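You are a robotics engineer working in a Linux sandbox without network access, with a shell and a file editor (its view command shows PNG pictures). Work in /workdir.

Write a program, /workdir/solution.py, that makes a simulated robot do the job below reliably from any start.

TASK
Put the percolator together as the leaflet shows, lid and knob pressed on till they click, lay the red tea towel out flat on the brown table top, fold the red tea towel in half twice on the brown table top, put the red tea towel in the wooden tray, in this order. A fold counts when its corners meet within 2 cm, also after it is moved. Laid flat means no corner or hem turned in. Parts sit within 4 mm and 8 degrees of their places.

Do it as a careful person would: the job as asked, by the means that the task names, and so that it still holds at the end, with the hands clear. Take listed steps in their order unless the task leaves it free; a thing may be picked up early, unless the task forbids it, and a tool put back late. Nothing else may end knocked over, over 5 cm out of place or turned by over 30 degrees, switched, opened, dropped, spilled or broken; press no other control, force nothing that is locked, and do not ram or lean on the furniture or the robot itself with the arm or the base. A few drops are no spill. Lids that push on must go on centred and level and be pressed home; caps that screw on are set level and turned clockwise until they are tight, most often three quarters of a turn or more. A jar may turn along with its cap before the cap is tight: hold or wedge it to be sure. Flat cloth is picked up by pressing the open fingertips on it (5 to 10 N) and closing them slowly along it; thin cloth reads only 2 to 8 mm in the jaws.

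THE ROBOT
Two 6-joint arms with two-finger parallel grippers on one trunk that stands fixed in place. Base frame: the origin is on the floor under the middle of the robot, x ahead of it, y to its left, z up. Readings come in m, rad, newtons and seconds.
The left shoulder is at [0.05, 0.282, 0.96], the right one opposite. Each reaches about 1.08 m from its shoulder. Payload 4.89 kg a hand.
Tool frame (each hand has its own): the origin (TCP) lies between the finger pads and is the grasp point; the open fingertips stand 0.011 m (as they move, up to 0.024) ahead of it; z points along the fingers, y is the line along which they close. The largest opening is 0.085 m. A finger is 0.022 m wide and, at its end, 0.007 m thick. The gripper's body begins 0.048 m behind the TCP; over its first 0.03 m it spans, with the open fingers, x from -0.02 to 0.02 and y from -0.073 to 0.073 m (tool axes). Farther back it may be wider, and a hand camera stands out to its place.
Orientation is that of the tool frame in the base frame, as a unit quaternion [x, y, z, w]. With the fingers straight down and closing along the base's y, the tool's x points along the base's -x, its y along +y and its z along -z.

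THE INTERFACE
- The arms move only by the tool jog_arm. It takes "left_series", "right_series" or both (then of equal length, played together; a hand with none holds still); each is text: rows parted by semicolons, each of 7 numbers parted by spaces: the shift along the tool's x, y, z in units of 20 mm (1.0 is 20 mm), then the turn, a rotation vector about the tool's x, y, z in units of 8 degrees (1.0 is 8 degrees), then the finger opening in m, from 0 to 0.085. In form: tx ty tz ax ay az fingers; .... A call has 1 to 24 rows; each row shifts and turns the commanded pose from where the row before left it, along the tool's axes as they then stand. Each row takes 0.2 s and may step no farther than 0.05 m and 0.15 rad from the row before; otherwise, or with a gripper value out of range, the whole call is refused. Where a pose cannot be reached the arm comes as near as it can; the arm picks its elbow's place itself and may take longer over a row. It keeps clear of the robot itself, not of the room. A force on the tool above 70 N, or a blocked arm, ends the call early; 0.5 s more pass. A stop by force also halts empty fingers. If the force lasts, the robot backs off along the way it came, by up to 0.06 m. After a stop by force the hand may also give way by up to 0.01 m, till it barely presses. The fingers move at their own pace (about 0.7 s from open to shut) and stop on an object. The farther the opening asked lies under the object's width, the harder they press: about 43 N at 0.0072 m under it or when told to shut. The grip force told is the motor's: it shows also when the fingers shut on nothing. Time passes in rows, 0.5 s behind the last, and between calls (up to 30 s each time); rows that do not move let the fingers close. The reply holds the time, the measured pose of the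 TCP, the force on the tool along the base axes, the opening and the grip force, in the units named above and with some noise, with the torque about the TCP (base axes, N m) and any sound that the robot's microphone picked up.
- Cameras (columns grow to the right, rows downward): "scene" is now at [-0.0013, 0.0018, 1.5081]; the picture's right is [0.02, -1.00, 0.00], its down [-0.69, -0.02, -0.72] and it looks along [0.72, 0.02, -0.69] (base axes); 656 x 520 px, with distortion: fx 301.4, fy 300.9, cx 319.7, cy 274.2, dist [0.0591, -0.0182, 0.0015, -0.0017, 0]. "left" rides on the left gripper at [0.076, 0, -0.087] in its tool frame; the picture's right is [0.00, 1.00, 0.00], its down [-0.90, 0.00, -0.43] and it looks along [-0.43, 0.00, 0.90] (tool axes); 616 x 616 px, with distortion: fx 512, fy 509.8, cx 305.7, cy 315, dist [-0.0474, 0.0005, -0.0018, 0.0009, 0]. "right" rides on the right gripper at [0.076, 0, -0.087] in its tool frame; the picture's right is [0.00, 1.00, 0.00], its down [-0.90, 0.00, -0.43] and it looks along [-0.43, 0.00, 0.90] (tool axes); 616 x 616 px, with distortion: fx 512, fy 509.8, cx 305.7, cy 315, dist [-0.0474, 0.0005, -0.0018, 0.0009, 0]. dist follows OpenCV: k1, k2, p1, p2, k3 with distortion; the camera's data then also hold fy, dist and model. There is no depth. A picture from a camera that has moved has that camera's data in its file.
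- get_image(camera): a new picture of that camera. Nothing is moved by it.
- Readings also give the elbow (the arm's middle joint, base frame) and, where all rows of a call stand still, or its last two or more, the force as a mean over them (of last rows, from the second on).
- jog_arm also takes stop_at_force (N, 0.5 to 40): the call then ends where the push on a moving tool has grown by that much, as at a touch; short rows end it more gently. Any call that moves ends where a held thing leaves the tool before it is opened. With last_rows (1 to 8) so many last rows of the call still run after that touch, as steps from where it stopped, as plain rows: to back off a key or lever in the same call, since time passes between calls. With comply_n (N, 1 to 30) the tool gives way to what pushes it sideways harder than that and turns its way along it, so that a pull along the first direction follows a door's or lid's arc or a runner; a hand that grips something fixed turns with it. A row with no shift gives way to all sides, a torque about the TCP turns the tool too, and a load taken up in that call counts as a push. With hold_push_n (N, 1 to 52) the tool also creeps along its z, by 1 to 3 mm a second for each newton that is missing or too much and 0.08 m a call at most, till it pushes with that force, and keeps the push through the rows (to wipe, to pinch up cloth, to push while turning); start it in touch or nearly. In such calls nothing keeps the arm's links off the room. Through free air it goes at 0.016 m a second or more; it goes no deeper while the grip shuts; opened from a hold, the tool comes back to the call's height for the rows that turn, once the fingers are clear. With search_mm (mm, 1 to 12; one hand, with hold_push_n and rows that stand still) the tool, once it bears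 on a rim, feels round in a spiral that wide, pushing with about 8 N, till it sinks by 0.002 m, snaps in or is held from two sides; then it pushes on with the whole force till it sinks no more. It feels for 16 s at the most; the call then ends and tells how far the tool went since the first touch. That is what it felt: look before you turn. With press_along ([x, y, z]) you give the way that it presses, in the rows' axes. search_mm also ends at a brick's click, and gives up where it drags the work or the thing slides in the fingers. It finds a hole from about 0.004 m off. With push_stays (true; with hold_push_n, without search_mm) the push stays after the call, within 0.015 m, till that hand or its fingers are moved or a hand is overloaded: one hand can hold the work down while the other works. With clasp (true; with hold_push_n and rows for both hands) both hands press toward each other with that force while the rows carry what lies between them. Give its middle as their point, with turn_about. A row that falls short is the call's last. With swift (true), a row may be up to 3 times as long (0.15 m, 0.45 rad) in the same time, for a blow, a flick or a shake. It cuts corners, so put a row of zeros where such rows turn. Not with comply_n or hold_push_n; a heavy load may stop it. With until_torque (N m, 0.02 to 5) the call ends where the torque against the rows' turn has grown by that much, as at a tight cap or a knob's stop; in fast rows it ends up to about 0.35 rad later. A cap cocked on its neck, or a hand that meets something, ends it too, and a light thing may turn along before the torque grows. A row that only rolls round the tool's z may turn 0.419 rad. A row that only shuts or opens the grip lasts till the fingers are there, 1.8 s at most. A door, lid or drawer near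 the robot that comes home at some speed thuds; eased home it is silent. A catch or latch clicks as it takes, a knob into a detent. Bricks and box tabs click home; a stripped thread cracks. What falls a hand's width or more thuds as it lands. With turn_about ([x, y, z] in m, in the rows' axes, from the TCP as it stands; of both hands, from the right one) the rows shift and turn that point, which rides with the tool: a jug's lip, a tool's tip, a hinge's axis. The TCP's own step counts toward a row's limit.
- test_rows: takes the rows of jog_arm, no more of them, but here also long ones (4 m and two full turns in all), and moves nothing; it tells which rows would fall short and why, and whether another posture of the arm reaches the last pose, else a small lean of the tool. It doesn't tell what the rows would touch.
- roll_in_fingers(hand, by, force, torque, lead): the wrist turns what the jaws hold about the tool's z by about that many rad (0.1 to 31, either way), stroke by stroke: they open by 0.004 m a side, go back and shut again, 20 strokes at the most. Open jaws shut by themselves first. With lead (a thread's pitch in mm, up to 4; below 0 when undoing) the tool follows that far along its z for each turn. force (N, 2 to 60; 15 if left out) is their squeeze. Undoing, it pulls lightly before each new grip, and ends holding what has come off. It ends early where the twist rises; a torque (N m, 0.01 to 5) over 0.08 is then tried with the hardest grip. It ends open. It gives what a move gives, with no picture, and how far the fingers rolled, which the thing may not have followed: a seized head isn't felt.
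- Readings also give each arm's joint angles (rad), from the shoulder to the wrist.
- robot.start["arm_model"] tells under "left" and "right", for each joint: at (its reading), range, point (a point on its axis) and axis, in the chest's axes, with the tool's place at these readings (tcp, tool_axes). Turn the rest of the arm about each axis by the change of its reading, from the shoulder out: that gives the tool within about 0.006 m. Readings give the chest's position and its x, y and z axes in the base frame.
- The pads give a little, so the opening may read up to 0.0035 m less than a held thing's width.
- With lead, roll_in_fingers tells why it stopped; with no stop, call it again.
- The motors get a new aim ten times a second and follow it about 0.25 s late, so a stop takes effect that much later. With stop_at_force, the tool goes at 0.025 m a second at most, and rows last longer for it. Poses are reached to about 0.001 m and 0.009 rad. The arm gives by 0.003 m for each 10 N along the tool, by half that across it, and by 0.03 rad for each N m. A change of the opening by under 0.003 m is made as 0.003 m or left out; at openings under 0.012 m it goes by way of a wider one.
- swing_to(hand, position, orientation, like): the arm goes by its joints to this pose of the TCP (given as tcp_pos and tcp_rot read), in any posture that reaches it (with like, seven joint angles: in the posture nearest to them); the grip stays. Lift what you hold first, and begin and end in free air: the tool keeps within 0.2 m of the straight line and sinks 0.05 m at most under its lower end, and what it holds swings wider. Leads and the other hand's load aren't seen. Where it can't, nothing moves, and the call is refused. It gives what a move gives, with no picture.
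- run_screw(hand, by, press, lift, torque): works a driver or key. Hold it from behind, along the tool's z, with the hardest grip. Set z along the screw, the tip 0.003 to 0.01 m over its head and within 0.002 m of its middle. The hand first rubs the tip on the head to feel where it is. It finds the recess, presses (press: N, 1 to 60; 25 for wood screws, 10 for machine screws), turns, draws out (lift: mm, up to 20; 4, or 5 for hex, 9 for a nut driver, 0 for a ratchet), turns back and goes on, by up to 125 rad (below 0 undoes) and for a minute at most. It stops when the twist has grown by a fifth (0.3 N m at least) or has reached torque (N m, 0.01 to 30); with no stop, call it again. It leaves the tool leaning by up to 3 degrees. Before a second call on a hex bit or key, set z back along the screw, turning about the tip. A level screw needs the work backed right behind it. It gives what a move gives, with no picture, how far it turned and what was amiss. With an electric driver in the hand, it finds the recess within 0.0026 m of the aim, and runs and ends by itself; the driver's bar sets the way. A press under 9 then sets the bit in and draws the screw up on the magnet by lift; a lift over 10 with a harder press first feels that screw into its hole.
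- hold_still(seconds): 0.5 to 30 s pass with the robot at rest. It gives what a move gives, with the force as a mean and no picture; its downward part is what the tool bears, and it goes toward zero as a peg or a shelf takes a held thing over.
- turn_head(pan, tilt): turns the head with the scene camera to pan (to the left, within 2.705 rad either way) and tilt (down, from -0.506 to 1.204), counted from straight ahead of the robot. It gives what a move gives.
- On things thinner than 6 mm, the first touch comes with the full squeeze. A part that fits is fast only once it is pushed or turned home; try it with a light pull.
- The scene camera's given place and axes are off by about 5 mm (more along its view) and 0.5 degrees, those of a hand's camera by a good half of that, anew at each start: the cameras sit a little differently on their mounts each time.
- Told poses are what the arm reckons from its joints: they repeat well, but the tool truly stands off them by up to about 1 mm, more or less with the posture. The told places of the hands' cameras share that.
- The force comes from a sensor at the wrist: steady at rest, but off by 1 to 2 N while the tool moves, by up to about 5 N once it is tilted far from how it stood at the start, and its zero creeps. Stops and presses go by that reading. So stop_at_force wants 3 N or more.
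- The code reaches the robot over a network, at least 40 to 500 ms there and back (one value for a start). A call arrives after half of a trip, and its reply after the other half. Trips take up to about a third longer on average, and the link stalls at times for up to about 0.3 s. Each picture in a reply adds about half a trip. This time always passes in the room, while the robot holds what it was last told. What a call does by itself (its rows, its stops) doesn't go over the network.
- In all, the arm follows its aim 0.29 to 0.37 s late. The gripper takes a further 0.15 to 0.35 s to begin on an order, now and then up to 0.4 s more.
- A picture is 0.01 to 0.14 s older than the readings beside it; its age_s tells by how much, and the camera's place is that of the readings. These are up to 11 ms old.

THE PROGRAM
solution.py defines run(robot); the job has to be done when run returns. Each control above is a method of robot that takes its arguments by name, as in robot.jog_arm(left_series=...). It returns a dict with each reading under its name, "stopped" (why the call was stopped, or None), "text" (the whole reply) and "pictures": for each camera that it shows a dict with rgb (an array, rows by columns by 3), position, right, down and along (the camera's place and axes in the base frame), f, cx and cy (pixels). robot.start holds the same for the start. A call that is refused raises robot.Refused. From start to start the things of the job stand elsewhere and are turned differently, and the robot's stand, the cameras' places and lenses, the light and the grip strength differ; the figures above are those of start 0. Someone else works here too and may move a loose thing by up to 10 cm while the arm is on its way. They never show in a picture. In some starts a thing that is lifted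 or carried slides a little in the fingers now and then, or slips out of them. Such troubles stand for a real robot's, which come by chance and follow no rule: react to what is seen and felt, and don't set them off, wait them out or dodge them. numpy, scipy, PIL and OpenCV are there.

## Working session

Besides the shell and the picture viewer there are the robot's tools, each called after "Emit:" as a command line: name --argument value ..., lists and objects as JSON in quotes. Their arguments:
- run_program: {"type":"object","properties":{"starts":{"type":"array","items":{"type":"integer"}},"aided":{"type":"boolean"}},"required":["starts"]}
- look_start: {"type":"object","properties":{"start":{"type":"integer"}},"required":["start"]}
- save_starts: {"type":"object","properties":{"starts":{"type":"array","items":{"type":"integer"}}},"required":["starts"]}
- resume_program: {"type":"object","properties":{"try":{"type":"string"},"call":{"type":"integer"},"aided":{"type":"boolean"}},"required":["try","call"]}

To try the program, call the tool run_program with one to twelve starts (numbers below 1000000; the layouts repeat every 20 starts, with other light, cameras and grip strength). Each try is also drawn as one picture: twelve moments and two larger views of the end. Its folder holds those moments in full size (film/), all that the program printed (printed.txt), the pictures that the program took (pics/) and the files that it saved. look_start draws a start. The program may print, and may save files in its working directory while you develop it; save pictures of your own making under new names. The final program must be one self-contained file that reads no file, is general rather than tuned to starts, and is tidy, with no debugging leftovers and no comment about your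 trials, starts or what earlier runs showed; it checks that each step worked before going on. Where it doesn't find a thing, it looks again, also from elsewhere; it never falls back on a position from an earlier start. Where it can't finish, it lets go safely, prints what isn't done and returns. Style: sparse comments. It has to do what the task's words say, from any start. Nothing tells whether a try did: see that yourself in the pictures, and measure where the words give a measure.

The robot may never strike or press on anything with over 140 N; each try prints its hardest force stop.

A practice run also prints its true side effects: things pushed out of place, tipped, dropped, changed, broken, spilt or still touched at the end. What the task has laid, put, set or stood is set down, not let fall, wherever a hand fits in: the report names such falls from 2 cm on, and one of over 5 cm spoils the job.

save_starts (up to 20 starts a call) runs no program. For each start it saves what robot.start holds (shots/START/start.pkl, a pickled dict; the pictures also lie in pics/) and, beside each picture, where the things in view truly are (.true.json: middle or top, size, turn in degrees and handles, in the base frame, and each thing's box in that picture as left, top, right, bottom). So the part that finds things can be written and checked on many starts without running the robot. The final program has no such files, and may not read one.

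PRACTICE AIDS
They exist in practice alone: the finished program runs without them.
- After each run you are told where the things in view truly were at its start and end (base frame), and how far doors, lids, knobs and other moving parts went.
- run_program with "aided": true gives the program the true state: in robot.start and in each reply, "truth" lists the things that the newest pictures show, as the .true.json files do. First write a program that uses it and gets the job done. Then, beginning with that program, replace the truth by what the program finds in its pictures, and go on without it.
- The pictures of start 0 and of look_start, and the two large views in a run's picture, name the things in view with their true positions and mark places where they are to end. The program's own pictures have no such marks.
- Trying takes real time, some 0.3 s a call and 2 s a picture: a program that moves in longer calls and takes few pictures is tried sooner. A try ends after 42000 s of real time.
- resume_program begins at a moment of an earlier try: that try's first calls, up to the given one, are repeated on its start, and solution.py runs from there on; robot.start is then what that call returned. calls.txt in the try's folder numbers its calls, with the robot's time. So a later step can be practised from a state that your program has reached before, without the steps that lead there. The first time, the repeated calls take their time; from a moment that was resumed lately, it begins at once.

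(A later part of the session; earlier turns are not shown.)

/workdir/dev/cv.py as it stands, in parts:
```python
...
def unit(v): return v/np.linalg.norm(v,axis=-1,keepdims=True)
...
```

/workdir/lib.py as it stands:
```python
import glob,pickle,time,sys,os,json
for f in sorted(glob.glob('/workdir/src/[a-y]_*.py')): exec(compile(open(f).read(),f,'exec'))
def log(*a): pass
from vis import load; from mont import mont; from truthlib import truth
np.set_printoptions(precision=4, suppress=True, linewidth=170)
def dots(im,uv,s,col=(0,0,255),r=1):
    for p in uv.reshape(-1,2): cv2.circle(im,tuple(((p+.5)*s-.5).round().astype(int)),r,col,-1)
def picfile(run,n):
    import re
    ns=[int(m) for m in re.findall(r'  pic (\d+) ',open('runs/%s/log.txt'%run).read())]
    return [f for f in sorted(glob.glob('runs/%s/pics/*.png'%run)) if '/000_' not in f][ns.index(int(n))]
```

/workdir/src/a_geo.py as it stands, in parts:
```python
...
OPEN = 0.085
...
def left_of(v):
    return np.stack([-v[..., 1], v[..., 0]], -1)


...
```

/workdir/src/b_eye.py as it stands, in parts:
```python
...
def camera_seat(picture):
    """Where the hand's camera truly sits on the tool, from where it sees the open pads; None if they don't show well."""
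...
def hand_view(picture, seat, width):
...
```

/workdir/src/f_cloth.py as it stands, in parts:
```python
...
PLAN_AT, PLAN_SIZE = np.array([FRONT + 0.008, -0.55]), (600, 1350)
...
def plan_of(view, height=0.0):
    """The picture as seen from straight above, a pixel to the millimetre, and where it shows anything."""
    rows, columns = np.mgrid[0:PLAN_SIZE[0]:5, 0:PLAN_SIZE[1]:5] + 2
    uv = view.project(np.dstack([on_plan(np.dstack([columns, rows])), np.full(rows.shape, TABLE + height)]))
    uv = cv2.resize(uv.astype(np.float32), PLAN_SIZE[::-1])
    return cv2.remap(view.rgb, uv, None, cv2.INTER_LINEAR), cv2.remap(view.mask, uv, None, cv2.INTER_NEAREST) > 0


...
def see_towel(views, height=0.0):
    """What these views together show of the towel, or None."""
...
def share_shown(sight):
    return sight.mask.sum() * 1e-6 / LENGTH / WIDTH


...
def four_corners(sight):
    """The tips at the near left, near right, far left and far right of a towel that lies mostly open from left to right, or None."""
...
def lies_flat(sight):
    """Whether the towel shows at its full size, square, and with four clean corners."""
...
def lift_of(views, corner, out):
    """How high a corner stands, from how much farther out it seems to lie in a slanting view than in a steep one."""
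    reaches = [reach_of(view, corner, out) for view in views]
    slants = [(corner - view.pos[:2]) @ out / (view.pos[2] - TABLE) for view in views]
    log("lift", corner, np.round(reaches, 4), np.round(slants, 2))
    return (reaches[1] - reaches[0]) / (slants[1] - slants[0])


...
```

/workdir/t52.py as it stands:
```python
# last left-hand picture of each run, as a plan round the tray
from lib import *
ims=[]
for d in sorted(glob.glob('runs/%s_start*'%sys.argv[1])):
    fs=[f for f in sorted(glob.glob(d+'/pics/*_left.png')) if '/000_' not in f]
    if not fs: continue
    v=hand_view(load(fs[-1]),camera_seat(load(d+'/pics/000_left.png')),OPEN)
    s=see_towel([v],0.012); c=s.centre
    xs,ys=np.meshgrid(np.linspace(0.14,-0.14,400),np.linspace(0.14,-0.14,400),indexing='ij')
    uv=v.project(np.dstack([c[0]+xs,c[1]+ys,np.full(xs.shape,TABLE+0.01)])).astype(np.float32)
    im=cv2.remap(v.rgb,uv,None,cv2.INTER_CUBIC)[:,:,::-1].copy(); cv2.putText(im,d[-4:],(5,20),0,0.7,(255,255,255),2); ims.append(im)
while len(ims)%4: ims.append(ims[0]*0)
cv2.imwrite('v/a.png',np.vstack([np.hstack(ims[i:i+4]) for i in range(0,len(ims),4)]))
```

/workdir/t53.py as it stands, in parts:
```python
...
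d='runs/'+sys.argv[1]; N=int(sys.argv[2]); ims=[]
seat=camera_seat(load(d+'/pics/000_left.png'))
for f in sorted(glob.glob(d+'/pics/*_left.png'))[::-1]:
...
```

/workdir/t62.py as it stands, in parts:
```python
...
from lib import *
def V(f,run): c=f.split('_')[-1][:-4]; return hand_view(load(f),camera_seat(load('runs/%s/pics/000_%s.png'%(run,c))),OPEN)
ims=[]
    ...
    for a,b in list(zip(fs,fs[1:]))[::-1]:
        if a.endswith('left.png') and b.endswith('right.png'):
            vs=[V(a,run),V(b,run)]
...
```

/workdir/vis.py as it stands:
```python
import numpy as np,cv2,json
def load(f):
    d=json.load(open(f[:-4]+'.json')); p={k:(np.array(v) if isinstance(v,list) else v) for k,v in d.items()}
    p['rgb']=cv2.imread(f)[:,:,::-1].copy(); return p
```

Emit:
resume_program --try "053_start1029" --call 64

```text
start 1029: the program ran to its end; ended at 126 s after 0 calls; force stops 0; side effects: perc stem is still touched; picture: runs/055_start1029/film.png
truly, at the start (base frame, m): percolator pot middle [0.875, -0.143, 0.802], turned 93.0 degrees; pump stem middle [0.672, -0.382, 0.798], turned 155.0 degrees; grounds basket middle [0.832, -0.284, 0.759], turned -178.0 degrees; spreader disc middle [0.722, -0.273, 0.747], turned -79.0 degrees; percolator lid middle [0.872, -0.426, 0.754], turned -130.0 degrees; lid knob middle [0.746, -0.072, 0.753], turned 176.0 degrees; red tea towel middle [0.894, 0.124, 0.76], its own corners [[0.819, 0.128, 0.741], [0.908, 0.166, 0.742], [1.039, 0.19, 0.741], [0.897, 0.03, 0.741]], 25% lying open; brown table top top [0.91, 0.1, 0.74], turned -90.0 degrees; wooden tray inside top [0.867, 0.333, 0.744], turned -89.0 degrees; wooden tray middle [0.867, 0.333, 0.755], turned -89.0 degrees
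truly, at the end (base frame, m): percolator pot middle [0.875, -0.143, 0.802], turned 93.0 degrees; pump stem middle [0.685, -0.383, 0.967], turned -153.0 degrees; grounds basket middle [0.832, -0.284, 0.759], turned -178.0 degrees; spreader disc middle [0.722, -0.273, 0.747], turned -79.0 degrees; percolator lid middle [0.872, -0.426, 0.754], turned -130.0 degrees; lid knob middle [0.746, -0.072, 0.753], turned 176.0 degrees; red tea towel middle [0.894, 0.124, 0.76], its own corners [[0.819, 0.128, 0.741], [0.908, 0.166, 0.742], [1.039, 0.19, 0.741], [0.897, 0.03, 0.741]], 25% lying open; brown table top top [0.91, 0.1, 0.74], turned -90.0 degrees; wooden tray inside top [0.867, 0.333, 0.744], turned -89.0 degrees
time: 126.3
left_tcp_pos: [0.5502, 0.4994, 1.1204]
left_tcp_rot: [0.0, 1.0, 0.001, 0.001]
left_contact_force: [0.0, -0.5, 0.8]
left_moment: [0.08, 0.0, -0.01]
left_width: 0.0852
left_gripper_force: 0.0
left_joint angles: [-0.433, -0.033, 0.0, 1.662, 1.63, 1.571, -0.435]
left_elbow: [0.05, 0.408, 1.3849]
right_tcp_pos: [0.6628, -0.3585, 0.9802]
right_tcp_rot: [0.875, -0.398, 0.252, 0.111]
right_contact_force: [0.6, -0.6, -0.4]
right_moment: [0.06, 0.07, 0.02]
right_width: 0.0081
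right_gripper_force: 40.6
right_joint angles: [0.045, 0.258, 0.0, 1.915, 2.546, 1.993, -2.323]
right_elbow: [0.1682, -0.4082, 1.3711]
right joints allow a turn about the tool's z of: [5.236, -0.698]
chest position: [-0.0001, 0.0001, 0.96]
chest axes: [[1.0, 0.0, 0.0], [0.0, 1.0, 0.0], [0.0, 0.0, 1.0]]
head pan, tilt: [-0.099, 0.707]
[]
```

Emit:
resume_program --try "053_start1029" --call 65

```text
start 1029: the program ran to its end; ended at 130 s after 0 calls; force stops 0; side effects: perc stem is still touched; picture: runs/056_start1029/film.png
truly, at the start (base frame, m): percolator pot middle [0.875, -0.143, 0.802], turned 93.0 degrees; pump stem middle [0.672, -0.382, 0.798], turned 155.0 degrees; grounds basket middle [0.832, -0.284, 0.759], turned -178.0 degrees; spreader disc middle [0.722, -0.273, 0.747], turned -79.0 degrees; percolator lid middle [0.872, -0.426, 0.754], turned -130.0 degrees; lid knob middle [0.746, -0.072, 0.753], turned 176.0 degrees; red tea towel middle [0.894, 0.124, 0.76], its own corners [[0.819, 0.128, 0.741], [0.908, 0.166, 0.742], [1.039, 0.19, 0.741], [0.897, 0.03, 0.741]], 25% lying open; brown table top top [0.91, 0.1, 0.74], turned -90.0 degrees; wooden tray inside top [0.867, 0.333, 0.744], turned -89.0 degrees; wooden tray middle [0.867, 0.333, 0.755], turned -89.0 degrees
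truly, at the end (base frame, m): percolator pot middle [0.875, -0.143, 0.802], turned 93.0 degrees; pump stem middle [0.67, -0.415, 0.956], turned 175.0 degrees; grounds basket middle [0.832, -0.284, 0.759], turned -178.0 degrees; spreader disc middle [0.722, -0.273, 0.747], turned -79.0 degrees; percolator lid middle [0.872, -0.426, 0.754], turned -130.0 degrees; lid knob middle [0.746, -0.072, 0.753], turned 176.0 degrees; red tea towel middle [0.894, 0.124, 0.76], its own corners [[0.819, 0.128, 0.741], [0.908, 0.166, 0.742], [1.039, 0.19, 0.741], [0.897, 0.03, 0.741]], 25% lying open; brown table top top [0.91, 0.1, 0.74], turned -90.0 degrees; wooden tray inside top [0.867, 0.333, 0.744], turned -89.0 degrees
time: 129.7
left_tcp_pos: [0.5503, 0.4994, 1.1204]
left_tcp_rot: [0.0, 1.0, 0.001, 0.001]
left_contact_force: [0.1, -0.3, 0.5]
left_moment: [0.05, 0.0, -0.01]
left_width: 0.0852
left_gripper_force: 0.0
left_joint angles: [-0.433, -0.033, 0.0, 1.662, 1.63, 1.571, -0.435]
left_elbow: [0.05, 0.408, 1.3849]
right_tcp_pos: [0.6585, -0.3906, 0.98]
right_tcp_rot: [-0.479, 0.785, -0.281, 0.274]
right_contact_force: [1.5, -1.4, 0.3]
right_moment: [0.14, 0.21, 0.13]
right_width: 0.0081
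right_gripper_force: 40.6
right_joint angles: [-0.145, 0.218, 0.0, 2.222, 3.245, 1.648, -1.274]
right_elbow: [0.1522, -0.4262, 1.3751]
right joints allow a turn about the tool's z of: [4.189, -1.745]
chest position: [-0.0001, 0.0001, 0.96]
chest axes: [[1.0, 0.0, 0.0], [0.0, 1.0, 0.0], [0.0, 0.0, 1.0]]
head pan, tilt: [-0.099, 0.707]
[]
```

Emit:
resume_program --try "053_start1029" --call 66

```text
start 1029: the program ran to its end; ended at 133 s after 0 calls; force stops 0; side effects: perc stem is still touched; picture: runs/057_start1029/film.png
truly, at the start (base frame, m): percolator pot middle [0.875, -0.143, 0.802], turned 93.0 degrees; pump stem middle [0.672, -0.382, 0.798], turned 155.0 degrees; grounds basket middle [0.832, -0.284, 0.759], turned -178.0 degrees; spreader disc middle [0.722, -0.273, 0.747], turned -79.0 degrees; percolator lid middle [0.872, -0.426, 0.754], turned -130.0 degrees; lid knob middle [0.746, -0.072, 0.753], turned 176.0 degrees; red tea towel middle [0.894, 0.124, 0.76], its own corners [[0.819, 0.128, 0.741], [0.908, 0.166, 0.742], [1.039, 0.19, 0.741], [0.897, 0.03, 0.741]], 25% lying open; brown table top top [0.91, 0.1, 0.74], turned -90.0 degrees; wooden tray inside top [0.867, 0.333, 0.744], turned -89.0 degrees; wooden tray middle [0.867, 0.333, 0.755], turned -89.0 degrees
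truly, at the end (base frame, m): percolator pot middle [0.875, -0.143, 0.802], turned 93.0 degrees; pump stem middle [0.672, -0.419, 0.948], turned 144.0 degrees; grounds basket middle [0.832, -0.284, 0.759], turned -178.0 degrees; spreader disc middle [0.722, -0.273, 0.747], turned -79.0 degrees; percolator lid middle [0.872, -0.426, 0.754], turned -130.0 degrees; lid knob middle [0.746, -0.072, 0.753], turned 176.0 degrees; red tea towel middle [0.894, 0.124, 0.76], its own corners [[0.819, 0.128, 0.741], [0.908, 0.166, 0.742], [1.039, 0.19, 0.741], [0.897, 0.03, 0.741]], 25% lying open; brown table top top [0.91, 0.1, 0.74], turned -90.0 degrees; wooden tray inside top [0.867, 0.333, 0.744], turned -89.0 degrees
time: 132.8
left_tcp_pos: [0.5502, 0.4994, 1.1205]
left_tcp_rot: [0.0, 1.0, 0.001, 0.001]
left_contact_force: [0.1, 0.0, 0.2]
left_moment: [0.01, 0.01, -0.02]
left_width: 0.0852
left_gripper_force: 0.0
left_joint angles: [-0.433, -0.033, 0.0, 1.662, 1.63, 1.571, -0.435]
left_elbow: [0.05, 0.408, 1.3849]
right_tcp_pos: [0.6543, -0.4199, 0.9802]
right_tcp_rot: [-0.004, 0.839, -0.001, 0.545]
right_contact_force: [1.8, -2.7, 0.3]
right_moment: [0.1, 0.15, 0.36]
right_width: 0.0081
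right_gripper_force: 40.6
right_joint angles: [-0.368, 0.389, 0.0, 2.377, 3.89, 1.232, -0.164]
right_elbow: [0.2132, -0.4722, 1.3531]
right joints allow a turn about the tool's z of: [3.142, -2.793]
chest position: [-0.0001, 0.0001, 0.96]
chest axes: [[1.0, 0.0, 0.0], [0.0, 1.0, 0.0], [0.0, 0.0, 1.0]]
head pan, tilt: [-0.099, 0.707]
[]
```

```bash
cd /workdir && cp clean_v2.py solution.py
```

```text
(no output)
```

```bash
cd /workdir && cat t53.py; cat > t64.py <<'E'
# for a clean run: plans of all two-hand surveys from the first flat one on, with lifts
from lib import *
run=sys.argv[1]; d='runs/'+run
seat={c:camera_seat(load(d+'/pics/000_%s.png'%c)) for c in('left','right')}
def V(f): return hand_view(load(f),seat[f.split('_')[-1][:-4]],OPEN)
fs=[f for f in sorted(glob.glob(d+'/pics/*.png')) if '/000_' not in f]; ims=[]; i=0; on=len(sys.argv)>2
while i<len(fs)-1:
    a,b=fs[i:i+2]; i+=1
    if not(a.endswith('left.png') and b.endswith('right.png')): continue
    vs=[V(a),V(b)]
    if vs[0].tool_pos[2]<1.1 or vs[1].tool_pos[2]<1.1: continue
    s=see_towel(vs); i+=1
    if not s: continue
    on=on or share_shown(s)>0.94
    if not on: continue
    txt='%s %.2f'%(a[-12:-9],share_shown(s))
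    if lies_flat(s):
        txt+=' flat'
        try:
            sl=[V(f) for f in fs[i+1:i+3]]
            if 0.9<sl[0].tool_pos[2]<1.0 and sl[0].R[2,2]>-0.9 or True:
                tips=four_corners(s); left=unit(tips[0].at-tips[1].at)
                print(a[-12:-9],[round(1000*lift_of([vs[k],sl[k]],tip.at,unit((1-2*k)*left+near*left_of(left)))) for k in(0,1) for tip,near in zip(tips[k::2],(1,-1))], [f[-13:] for f in fs[i+1:i+3]], sl[0].tool_pos)
        except Exception as e: print(e)
    (p,m),(q,n)=[plan_of(v) for v in vs]; cy=int((s.centre[1]-PLAN_AT[1])*1000)
    im=q.copy(); use=m&((np.arange(1350)>cy)|~n); im[use]=p[use]
    im=im[:370,cy-245:cy+245][::-1,::-1,::-1].copy(); cv2.putText(im,txt,(5,20),0,0.6,(255,255,255),2); ims.append(im)
k=4 if len(ims)<=12 else 6
while len(ims)%k: ims.append(ims[0]*0)
im=np.vstack([np.hstack(ims[i:i+k]) for i in range(0,len(ims),k)])
cv2.imwrite('v/a.png',cv2.resize(im,None,fx=4/k,fy=4/k,interpolation=cv2.INTER_AREA))
E
python3 t64.py 053_start1024; cp v/a.png v/b.png; python3 t64.py 053_start1034
```

```text
# plans of the high left-hand pictures of a clean run, last N
from lib import *
d='runs/'+sys.argv[1]; N=int(sys.argv[2]); ims=[]
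seat=camera_seat(load(d+'/pics/000_left.png'))
for f in sorted(glob.glob(d+'/pics/*_left.png'))[::-1]:
    v=hand_view(load(f),seat,OPEN)
    if v.tool_pos[2]<1.05 or '/000_' in f: continue
    s=see_towel([v])
    if s is None or (v.tool_pos[1]>0.3 and ims): continue
    c=s.centre; h=oblong(s.mask).length/2+0.03
    xs,ys=np.meshgrid(np.linspace(h,-h,500),np.linspace(h,-h,500),indexing='ij')
    uv=v.project(np.dstack([c[0]+xs,c[1]+ys,np.full(xs.shape,TABLE+0.004)])).astype(np.float32)
    im=cv2.remap(v.rgb,uv,None,cv2.INTER_CUBIC)[:,:,::-1].copy(); cv2.putText(im,os.path.basename(f)[:3],(5,20),0,0.7,(255,255,255),2); ims.insert(0,im)
    if len(ims)==N: break
while len(ims)%4: ims.append(ims[0]*0)
cv2.imwrite(sys.argv[3] if len(sys.argv)>3 else 'v/a.png',np.vstack([np.hstack(ims[i:i+4]) for i in range(0,len(ims),4)]))Traceback (most recent call last):
  File "/workdir/t64.py", line 17, in <module>
    if lies_flat(s):
       ~~~~~~~~~^^^
  File "/workdir/src/f_cloth.py", line 216, in lies_flat
    log("flat?", round(share_shown(sight), 3), norm([a - b, c - d, a - c, b - d, a - d, b - c]), [(round(t.angle), round(t.score, 2)) for t in tips], TRUTH("red tea towel"))
                                                                                                                                                      ^^^^^
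NameError: name 'TRUTH' is not defined
Traceback (most recent call last):
  File "/workdir/t64.py", line 17, in <module>
    if lies_flat(s):
       ~~~~~~~~~^^^
  File "/workdir/src/f_cloth.py", line 216, in lies_flat
    log("flat?", round(share_shown(sight), 3), norm([a - b, c - d, a - c, b - d, a - d, b - c]), [(round(t.angle), round(t.score, 2)) for t in tips], TRUTH("red tea towel"))
                                                                                                                                                      ^^^^^
NameError: name 'TRUTH' is not defined
```

View /workdir/v/b.png

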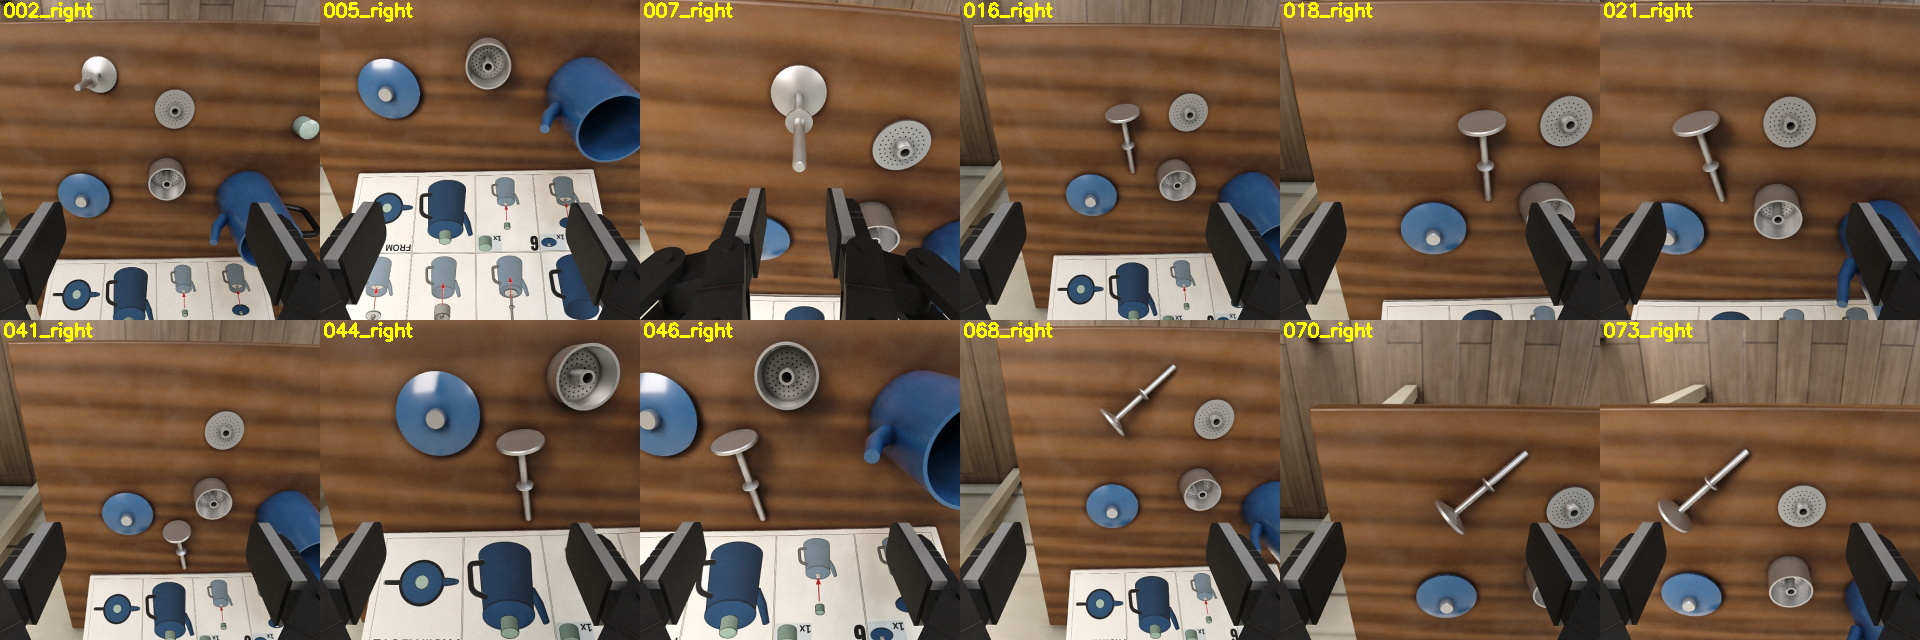

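View /workdir/v/a.png

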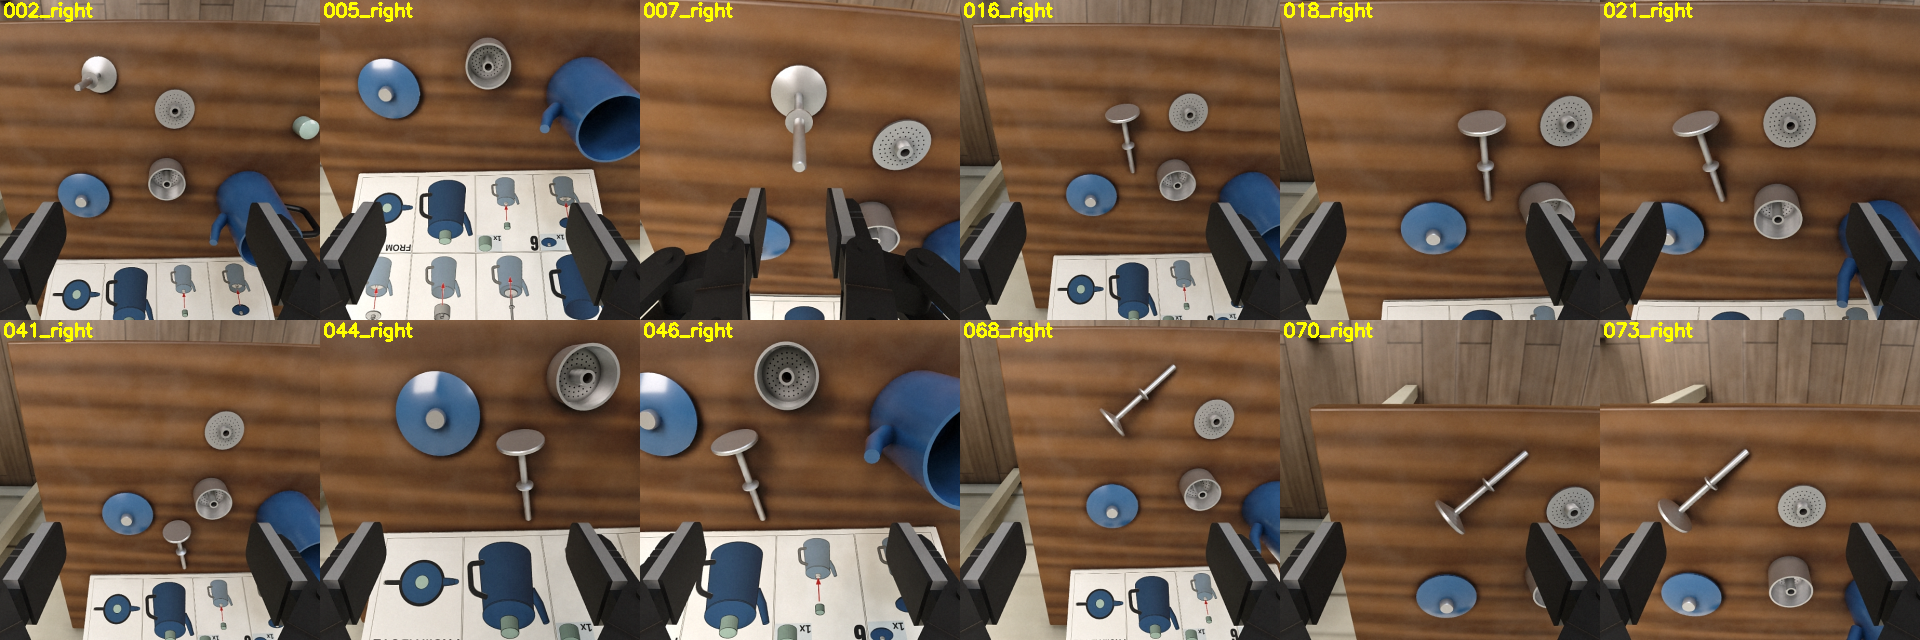

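```bash
cd /workdir && echo "def TRUTH(*a): pass" >> lib.py && python3 t64.py 053_start1024 && cp v/a.png v/b.png && python3 t64.py 053_start1034 && python3 -c "
import cv2,numpy as np
a,b=cv2.imread('v/b.png'),cv2.imread('v/a.png'); w=min(a.shape[1],b.shape[1]); cv2.imwrite('v/a.png',np.vstack([a[:,:w],b[:,:w]]))"
```

```text
298 [-126, -7, -56, -128] ['301_right.png', '/303_left.png'] [ 0.704  -0.1316  1.1192]
300 [-59, -124, -124, -14] ['305_right.png', '/312_left.png'] [ 0.7808 -0.0833  0.9294]
312 [-127, -13, -56, -125] ['315_right.png', '/317_left.png'] [ 0.7064 -0.1309  1.1204]
314 [-58, -127, -91, -22] ['319_right.png', '321_right.png'] [ 0.7857 -0.0797  0.9289]
490 [-130, 15, -56, -137] ['493_right.png', '/495_left.png'] [ 0.6969 -0.1286  1.1203]
492 [-58, -129, -91, -15] ['497_right.png', '499_right.png'] [ 0.7841 -0.0827  0.9278]
```

View /workdir/v/a.png

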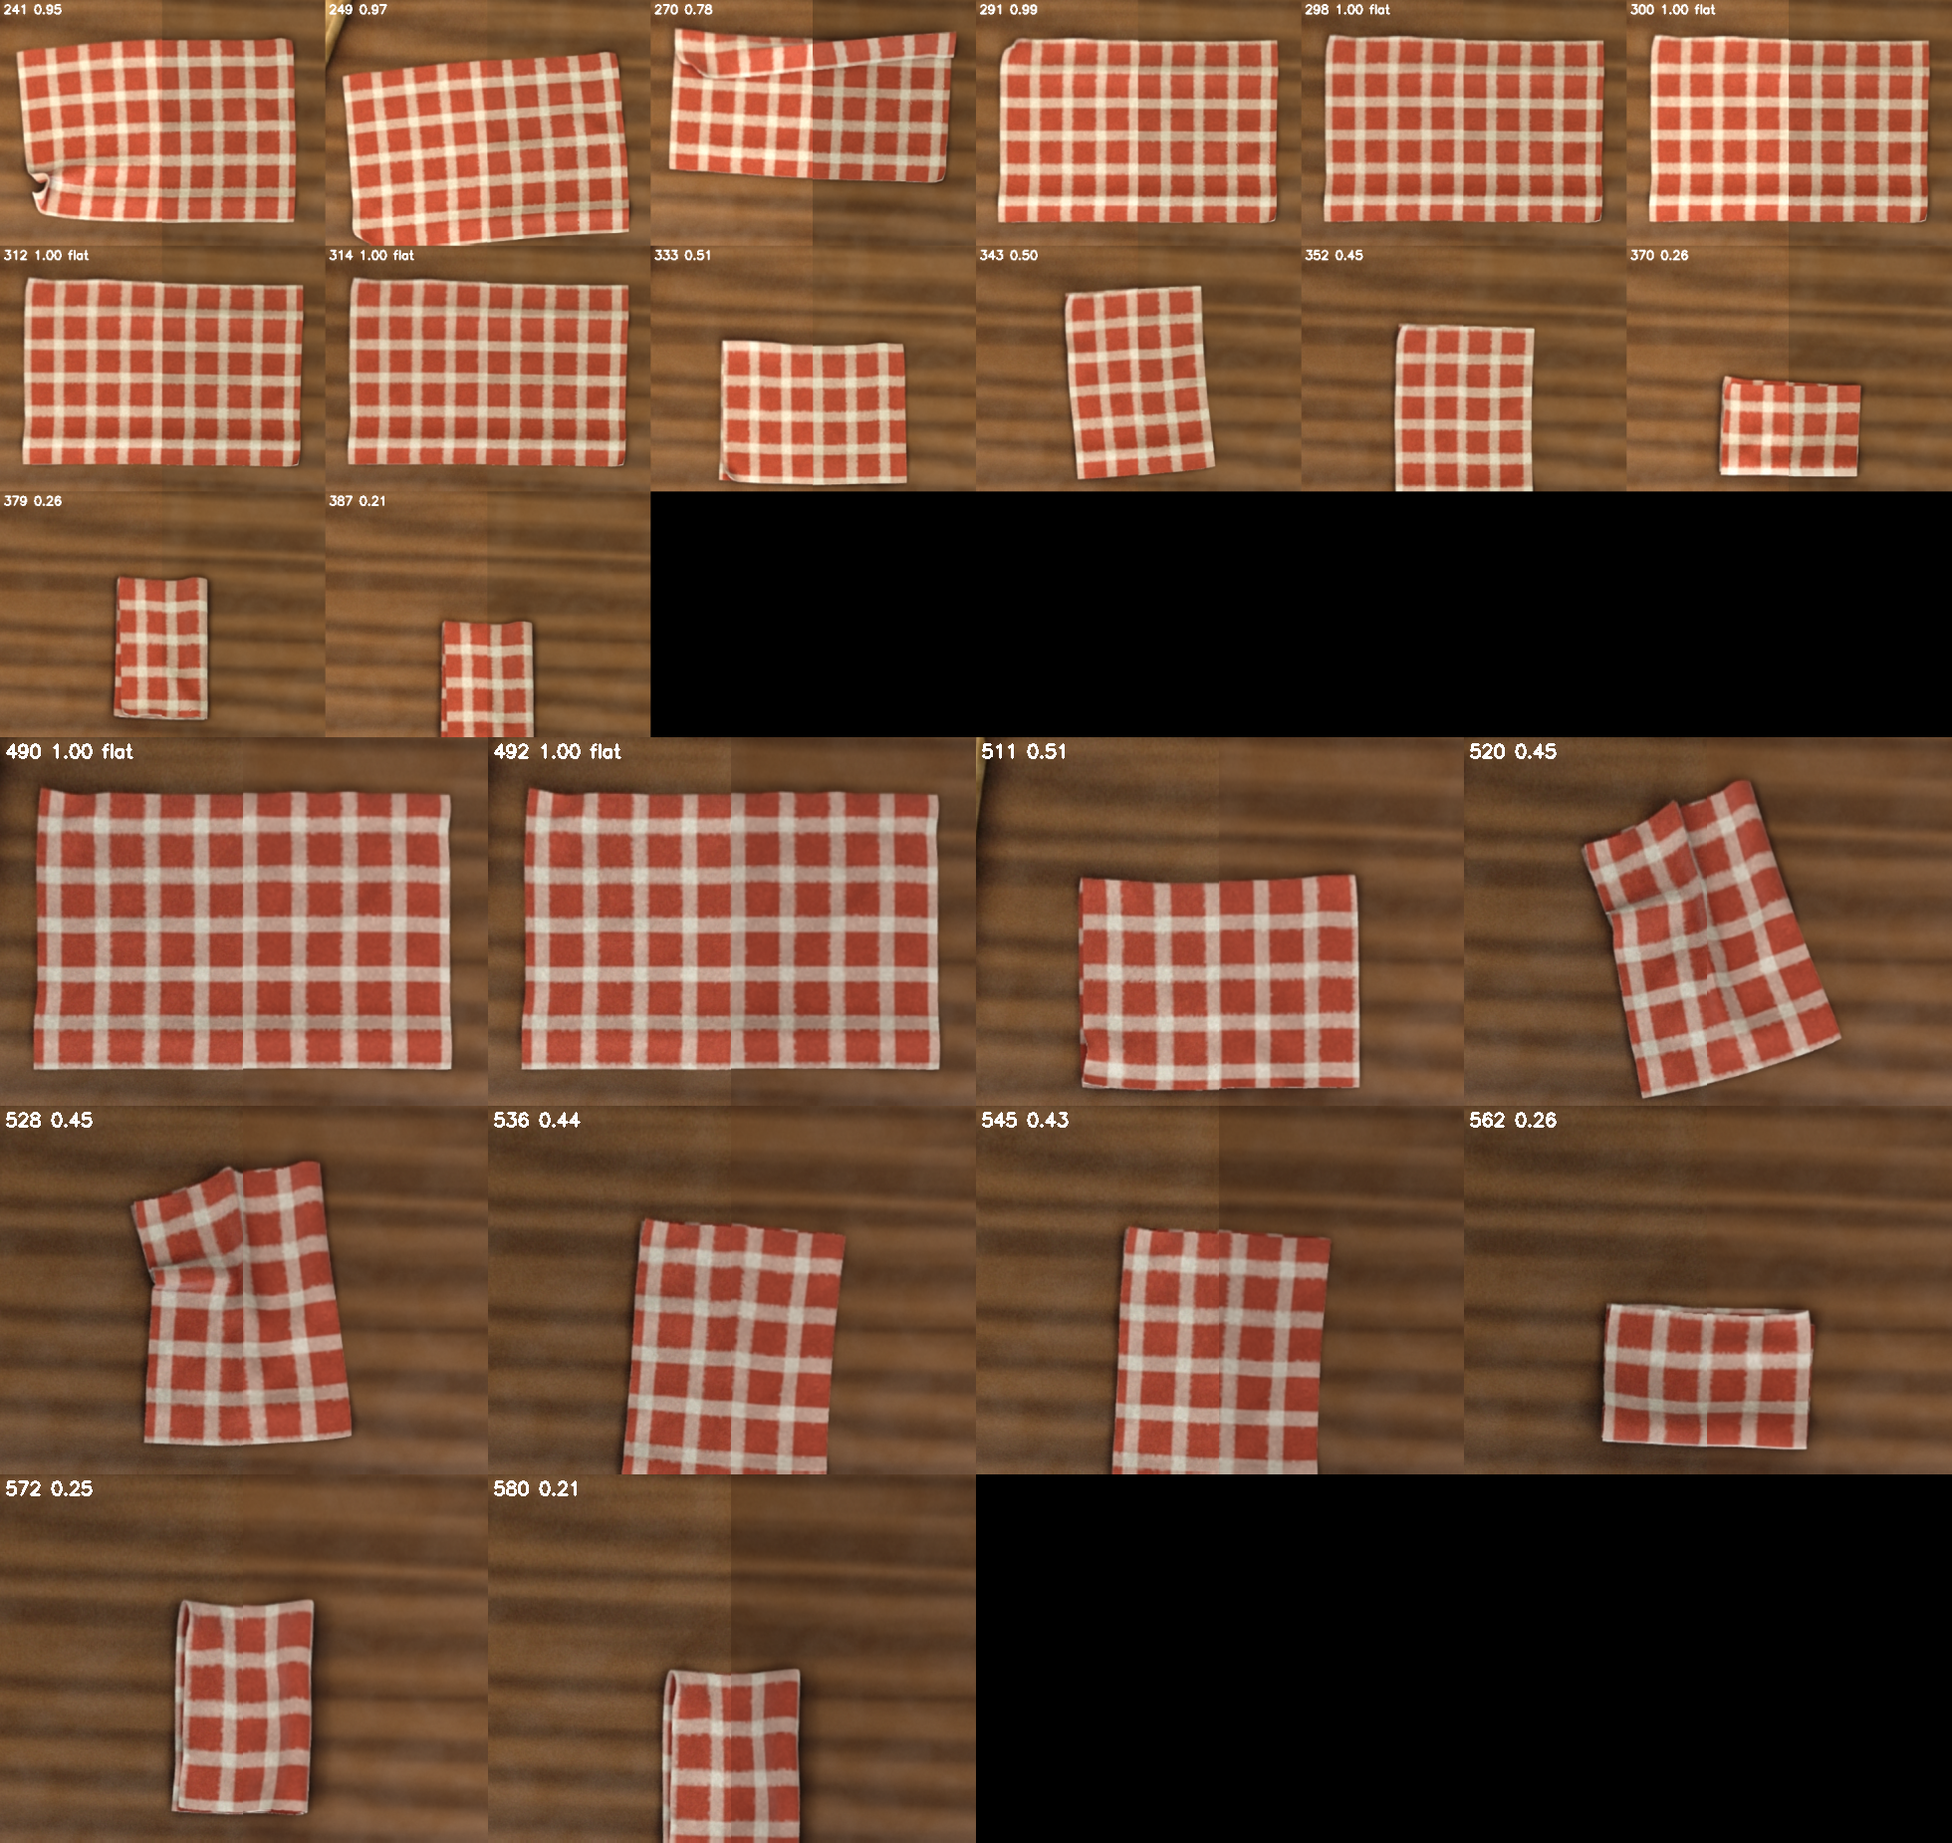

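```bash
cd /workdir && cat > t65.py <<'E'
from lib import *
for d in sorted(glob.glob('runs/05[23]_start*') if len(sys.argv)<2 else glob.glob('runs/%s_start*'%sys.argv[1])):
    seat={c:camera_seat(load(d+'/pics/000_%s.png'%c)) for c in('left','right')}
    def V(f): return hand_view(load(f),seat[f.split('_')[-1][:-4]],OPEN)
    fs=[f for f in sorted(glob.glob(d+'/pics/*.png')) if '/000_' not in f]; o=[]
    P=[json.load(open(f[:-3]+'json')) for f in fs]
    for i in range(4,len(fs)-1):
        if fs[i].endswith('left.png') and fs[i+1].endswith('right.png') and all(abs(P[k]['position'][2]-0.98)<0.004 for k in(i,i+1)) and P[i-1]['position'][2]>1.15:
            vs=[V(f) for f in fs[i-4:i+2]]; s=see_towel(vs[:2]); tips=four_corners(s); left=unit(tips[0].at-tips[1].at)
            o.append((fs[i][-12:-9],[round(1000*lift_of([vs[2+k],vs[4+k]],tip.at,unit((1-2*k)*left+near*left_of(left)))) for k in(0,1) for tip,near in zip(tips[k::2],(1,-1))],
               [round(t.angle) for t in (tips[0],tips[2],tips[1],tips[3])]))
    print(d[-4:],*o)
E
python3 t65.py; python3 t52.py 053
```

```text
1012 ('271', [3, 0, 4, 3], [95, 107, 91, 86])
1013 ('233', [2, 1, 2, 1], [92, 93, 86, 99])
1014 ('228', [4, 9, 1, 1], [92, 91, 89, 93])
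1015 ('254', [1, -1, 4, 5], [92, 100, 89, 85])
1016 ('337', [3, 7, 3, 0], [99, 93, 92, 95])
1017 ('374', [2, 4, 2, -1], [91, 91, 90, 82])
1018 ('375', [0, 5, 8, 5], [91, 91, 97, 88])
1019 ('283', [2, 3, 2, 3], [92, 86, 91, 96])
1020 ('370', [5, 1, 4, -1], [88, 88, 89, 97])
1021 ('306', [1, 4, 2, 1], [92, 94, 97, 82])
1022 ('343', [2, 1, 3, 1], [92, 94, 92, 94])
1023 ('217', [10, 1, 1, -1], [95, 95, 94, 95])
1024 ('303', [3, 18, 11, 3], [93, 93, 96, 89]) ('317', [3, 18, 10, 2], [97, 91, 95, 88])
1025 ('289', [0, -1, 3, 1], [95, 94, 87, 98])
1026 ('210', [3, 0, 1, 6], [96, 96, 90, 75])
1027 ('227', [6, 4, 2, -1], [90, 81, 90, 87])
1028 ('286', [2, 1, 2, 0], [93, 88, 90, 96])
1029
1030 ('291', [2, 1, 3, 1], [92, 94, 92, 92])
1031 ('293', [1, 3, 4, 12], [93, 96, 89, 88]) ('348', [1, 7, 4, 6], [92, 93, 90, 85])
1032 ('290', [2, 3, 3, 3], [90, 97, 93, 87])
1033 ('207', [4, 0, 2, 1], [94, 90, 89, 99])
1034 ('495', [4, 11, 5, 3], [91, 83, 87, 87])
1035 ('224', [1, 1, 1, 1], [92, 97, 93, 83])
```

View /workdir/v/a.png

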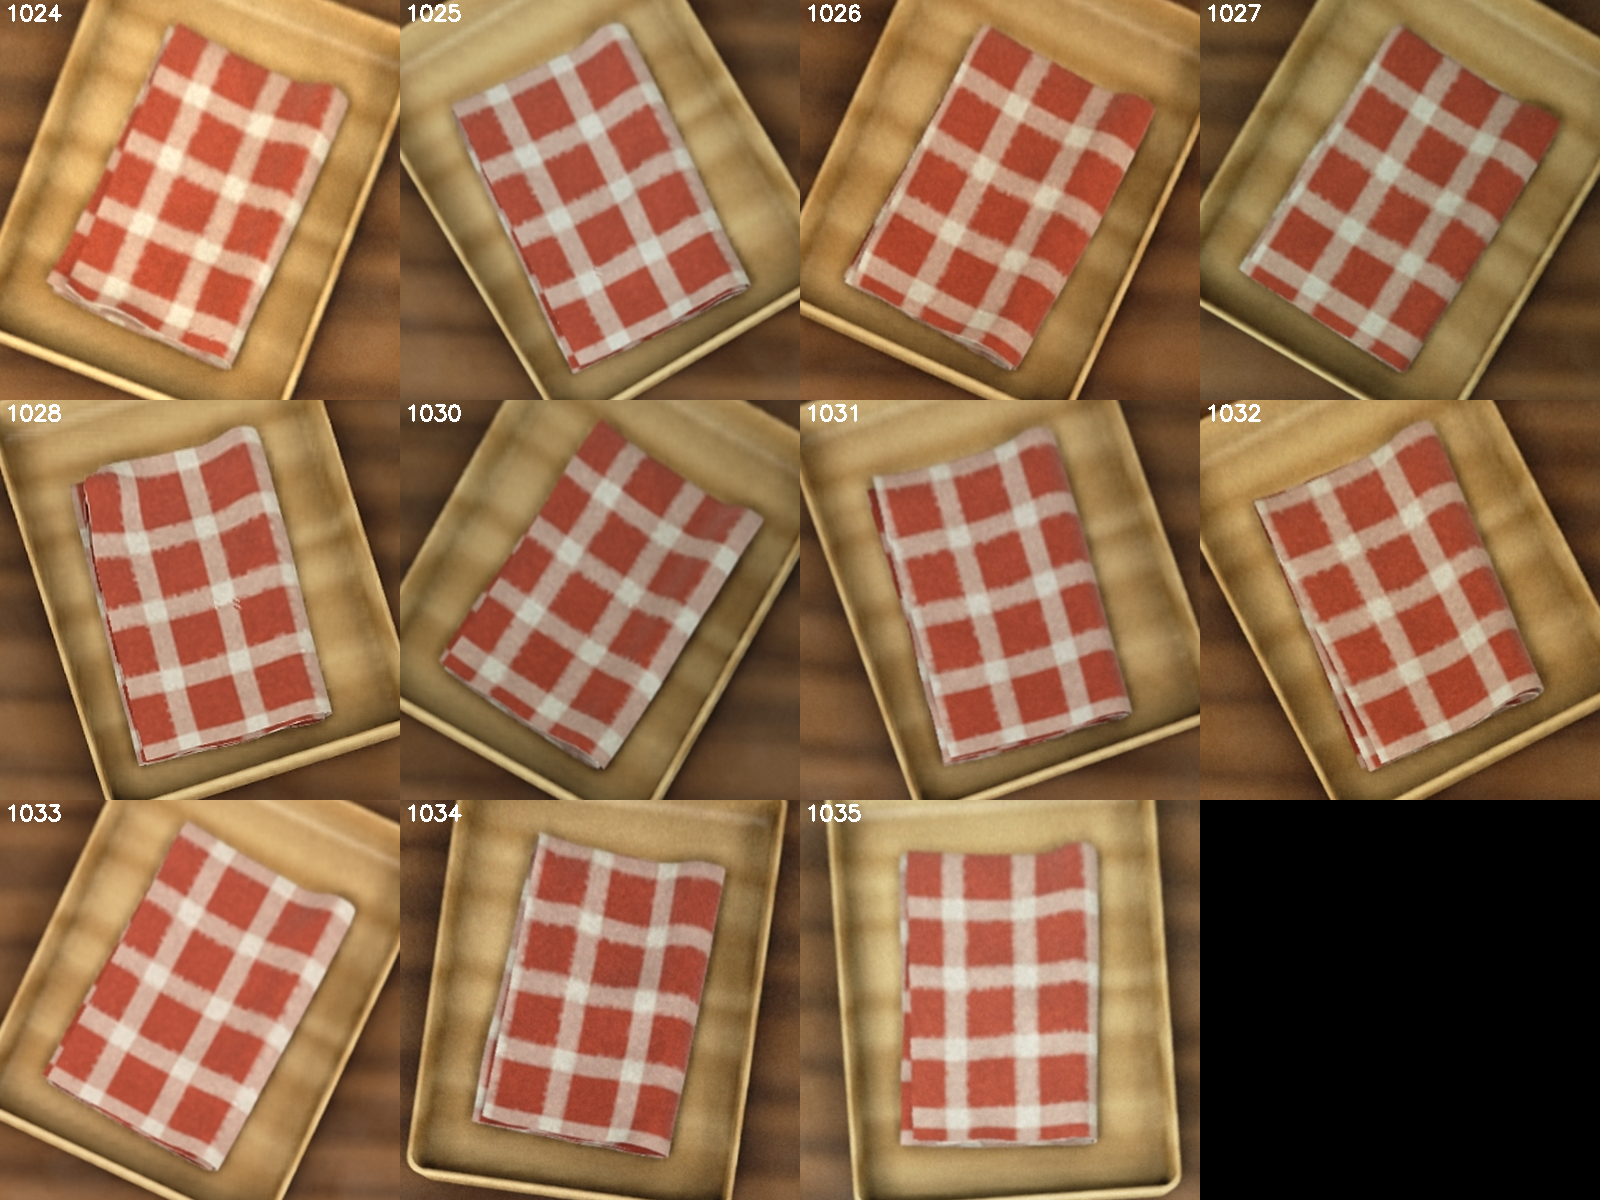

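```bash
cd /workdir && cmp solution.py clean_v2.py && echo same && wc -l solution.py && ls src && ls runs | tail -30
```

```text
same
1938 solution.py
a_geo.py
b_eye.py
c_parts.py
d_rig.py
e_pot.py
f_cloth.py
g_towel.py
h_job.py
z_run.py
050_start1001
051_start1001
052_start1012
052_start1013
052_start1014
052_start1015
052_start1016
052_start1017
052_start1018
052_start1019
052_start1020
052_start1021
052_start1022
052_start1023
053_start1024
053_start1025
053_start1026
053_start1027
053_start1028
053_start1029
053_start1030
053_start1031
053_start1032
053_start1033
053_start1034
053_start1035
054_start1029
055_start1029
056_start1029
057_start1029
```

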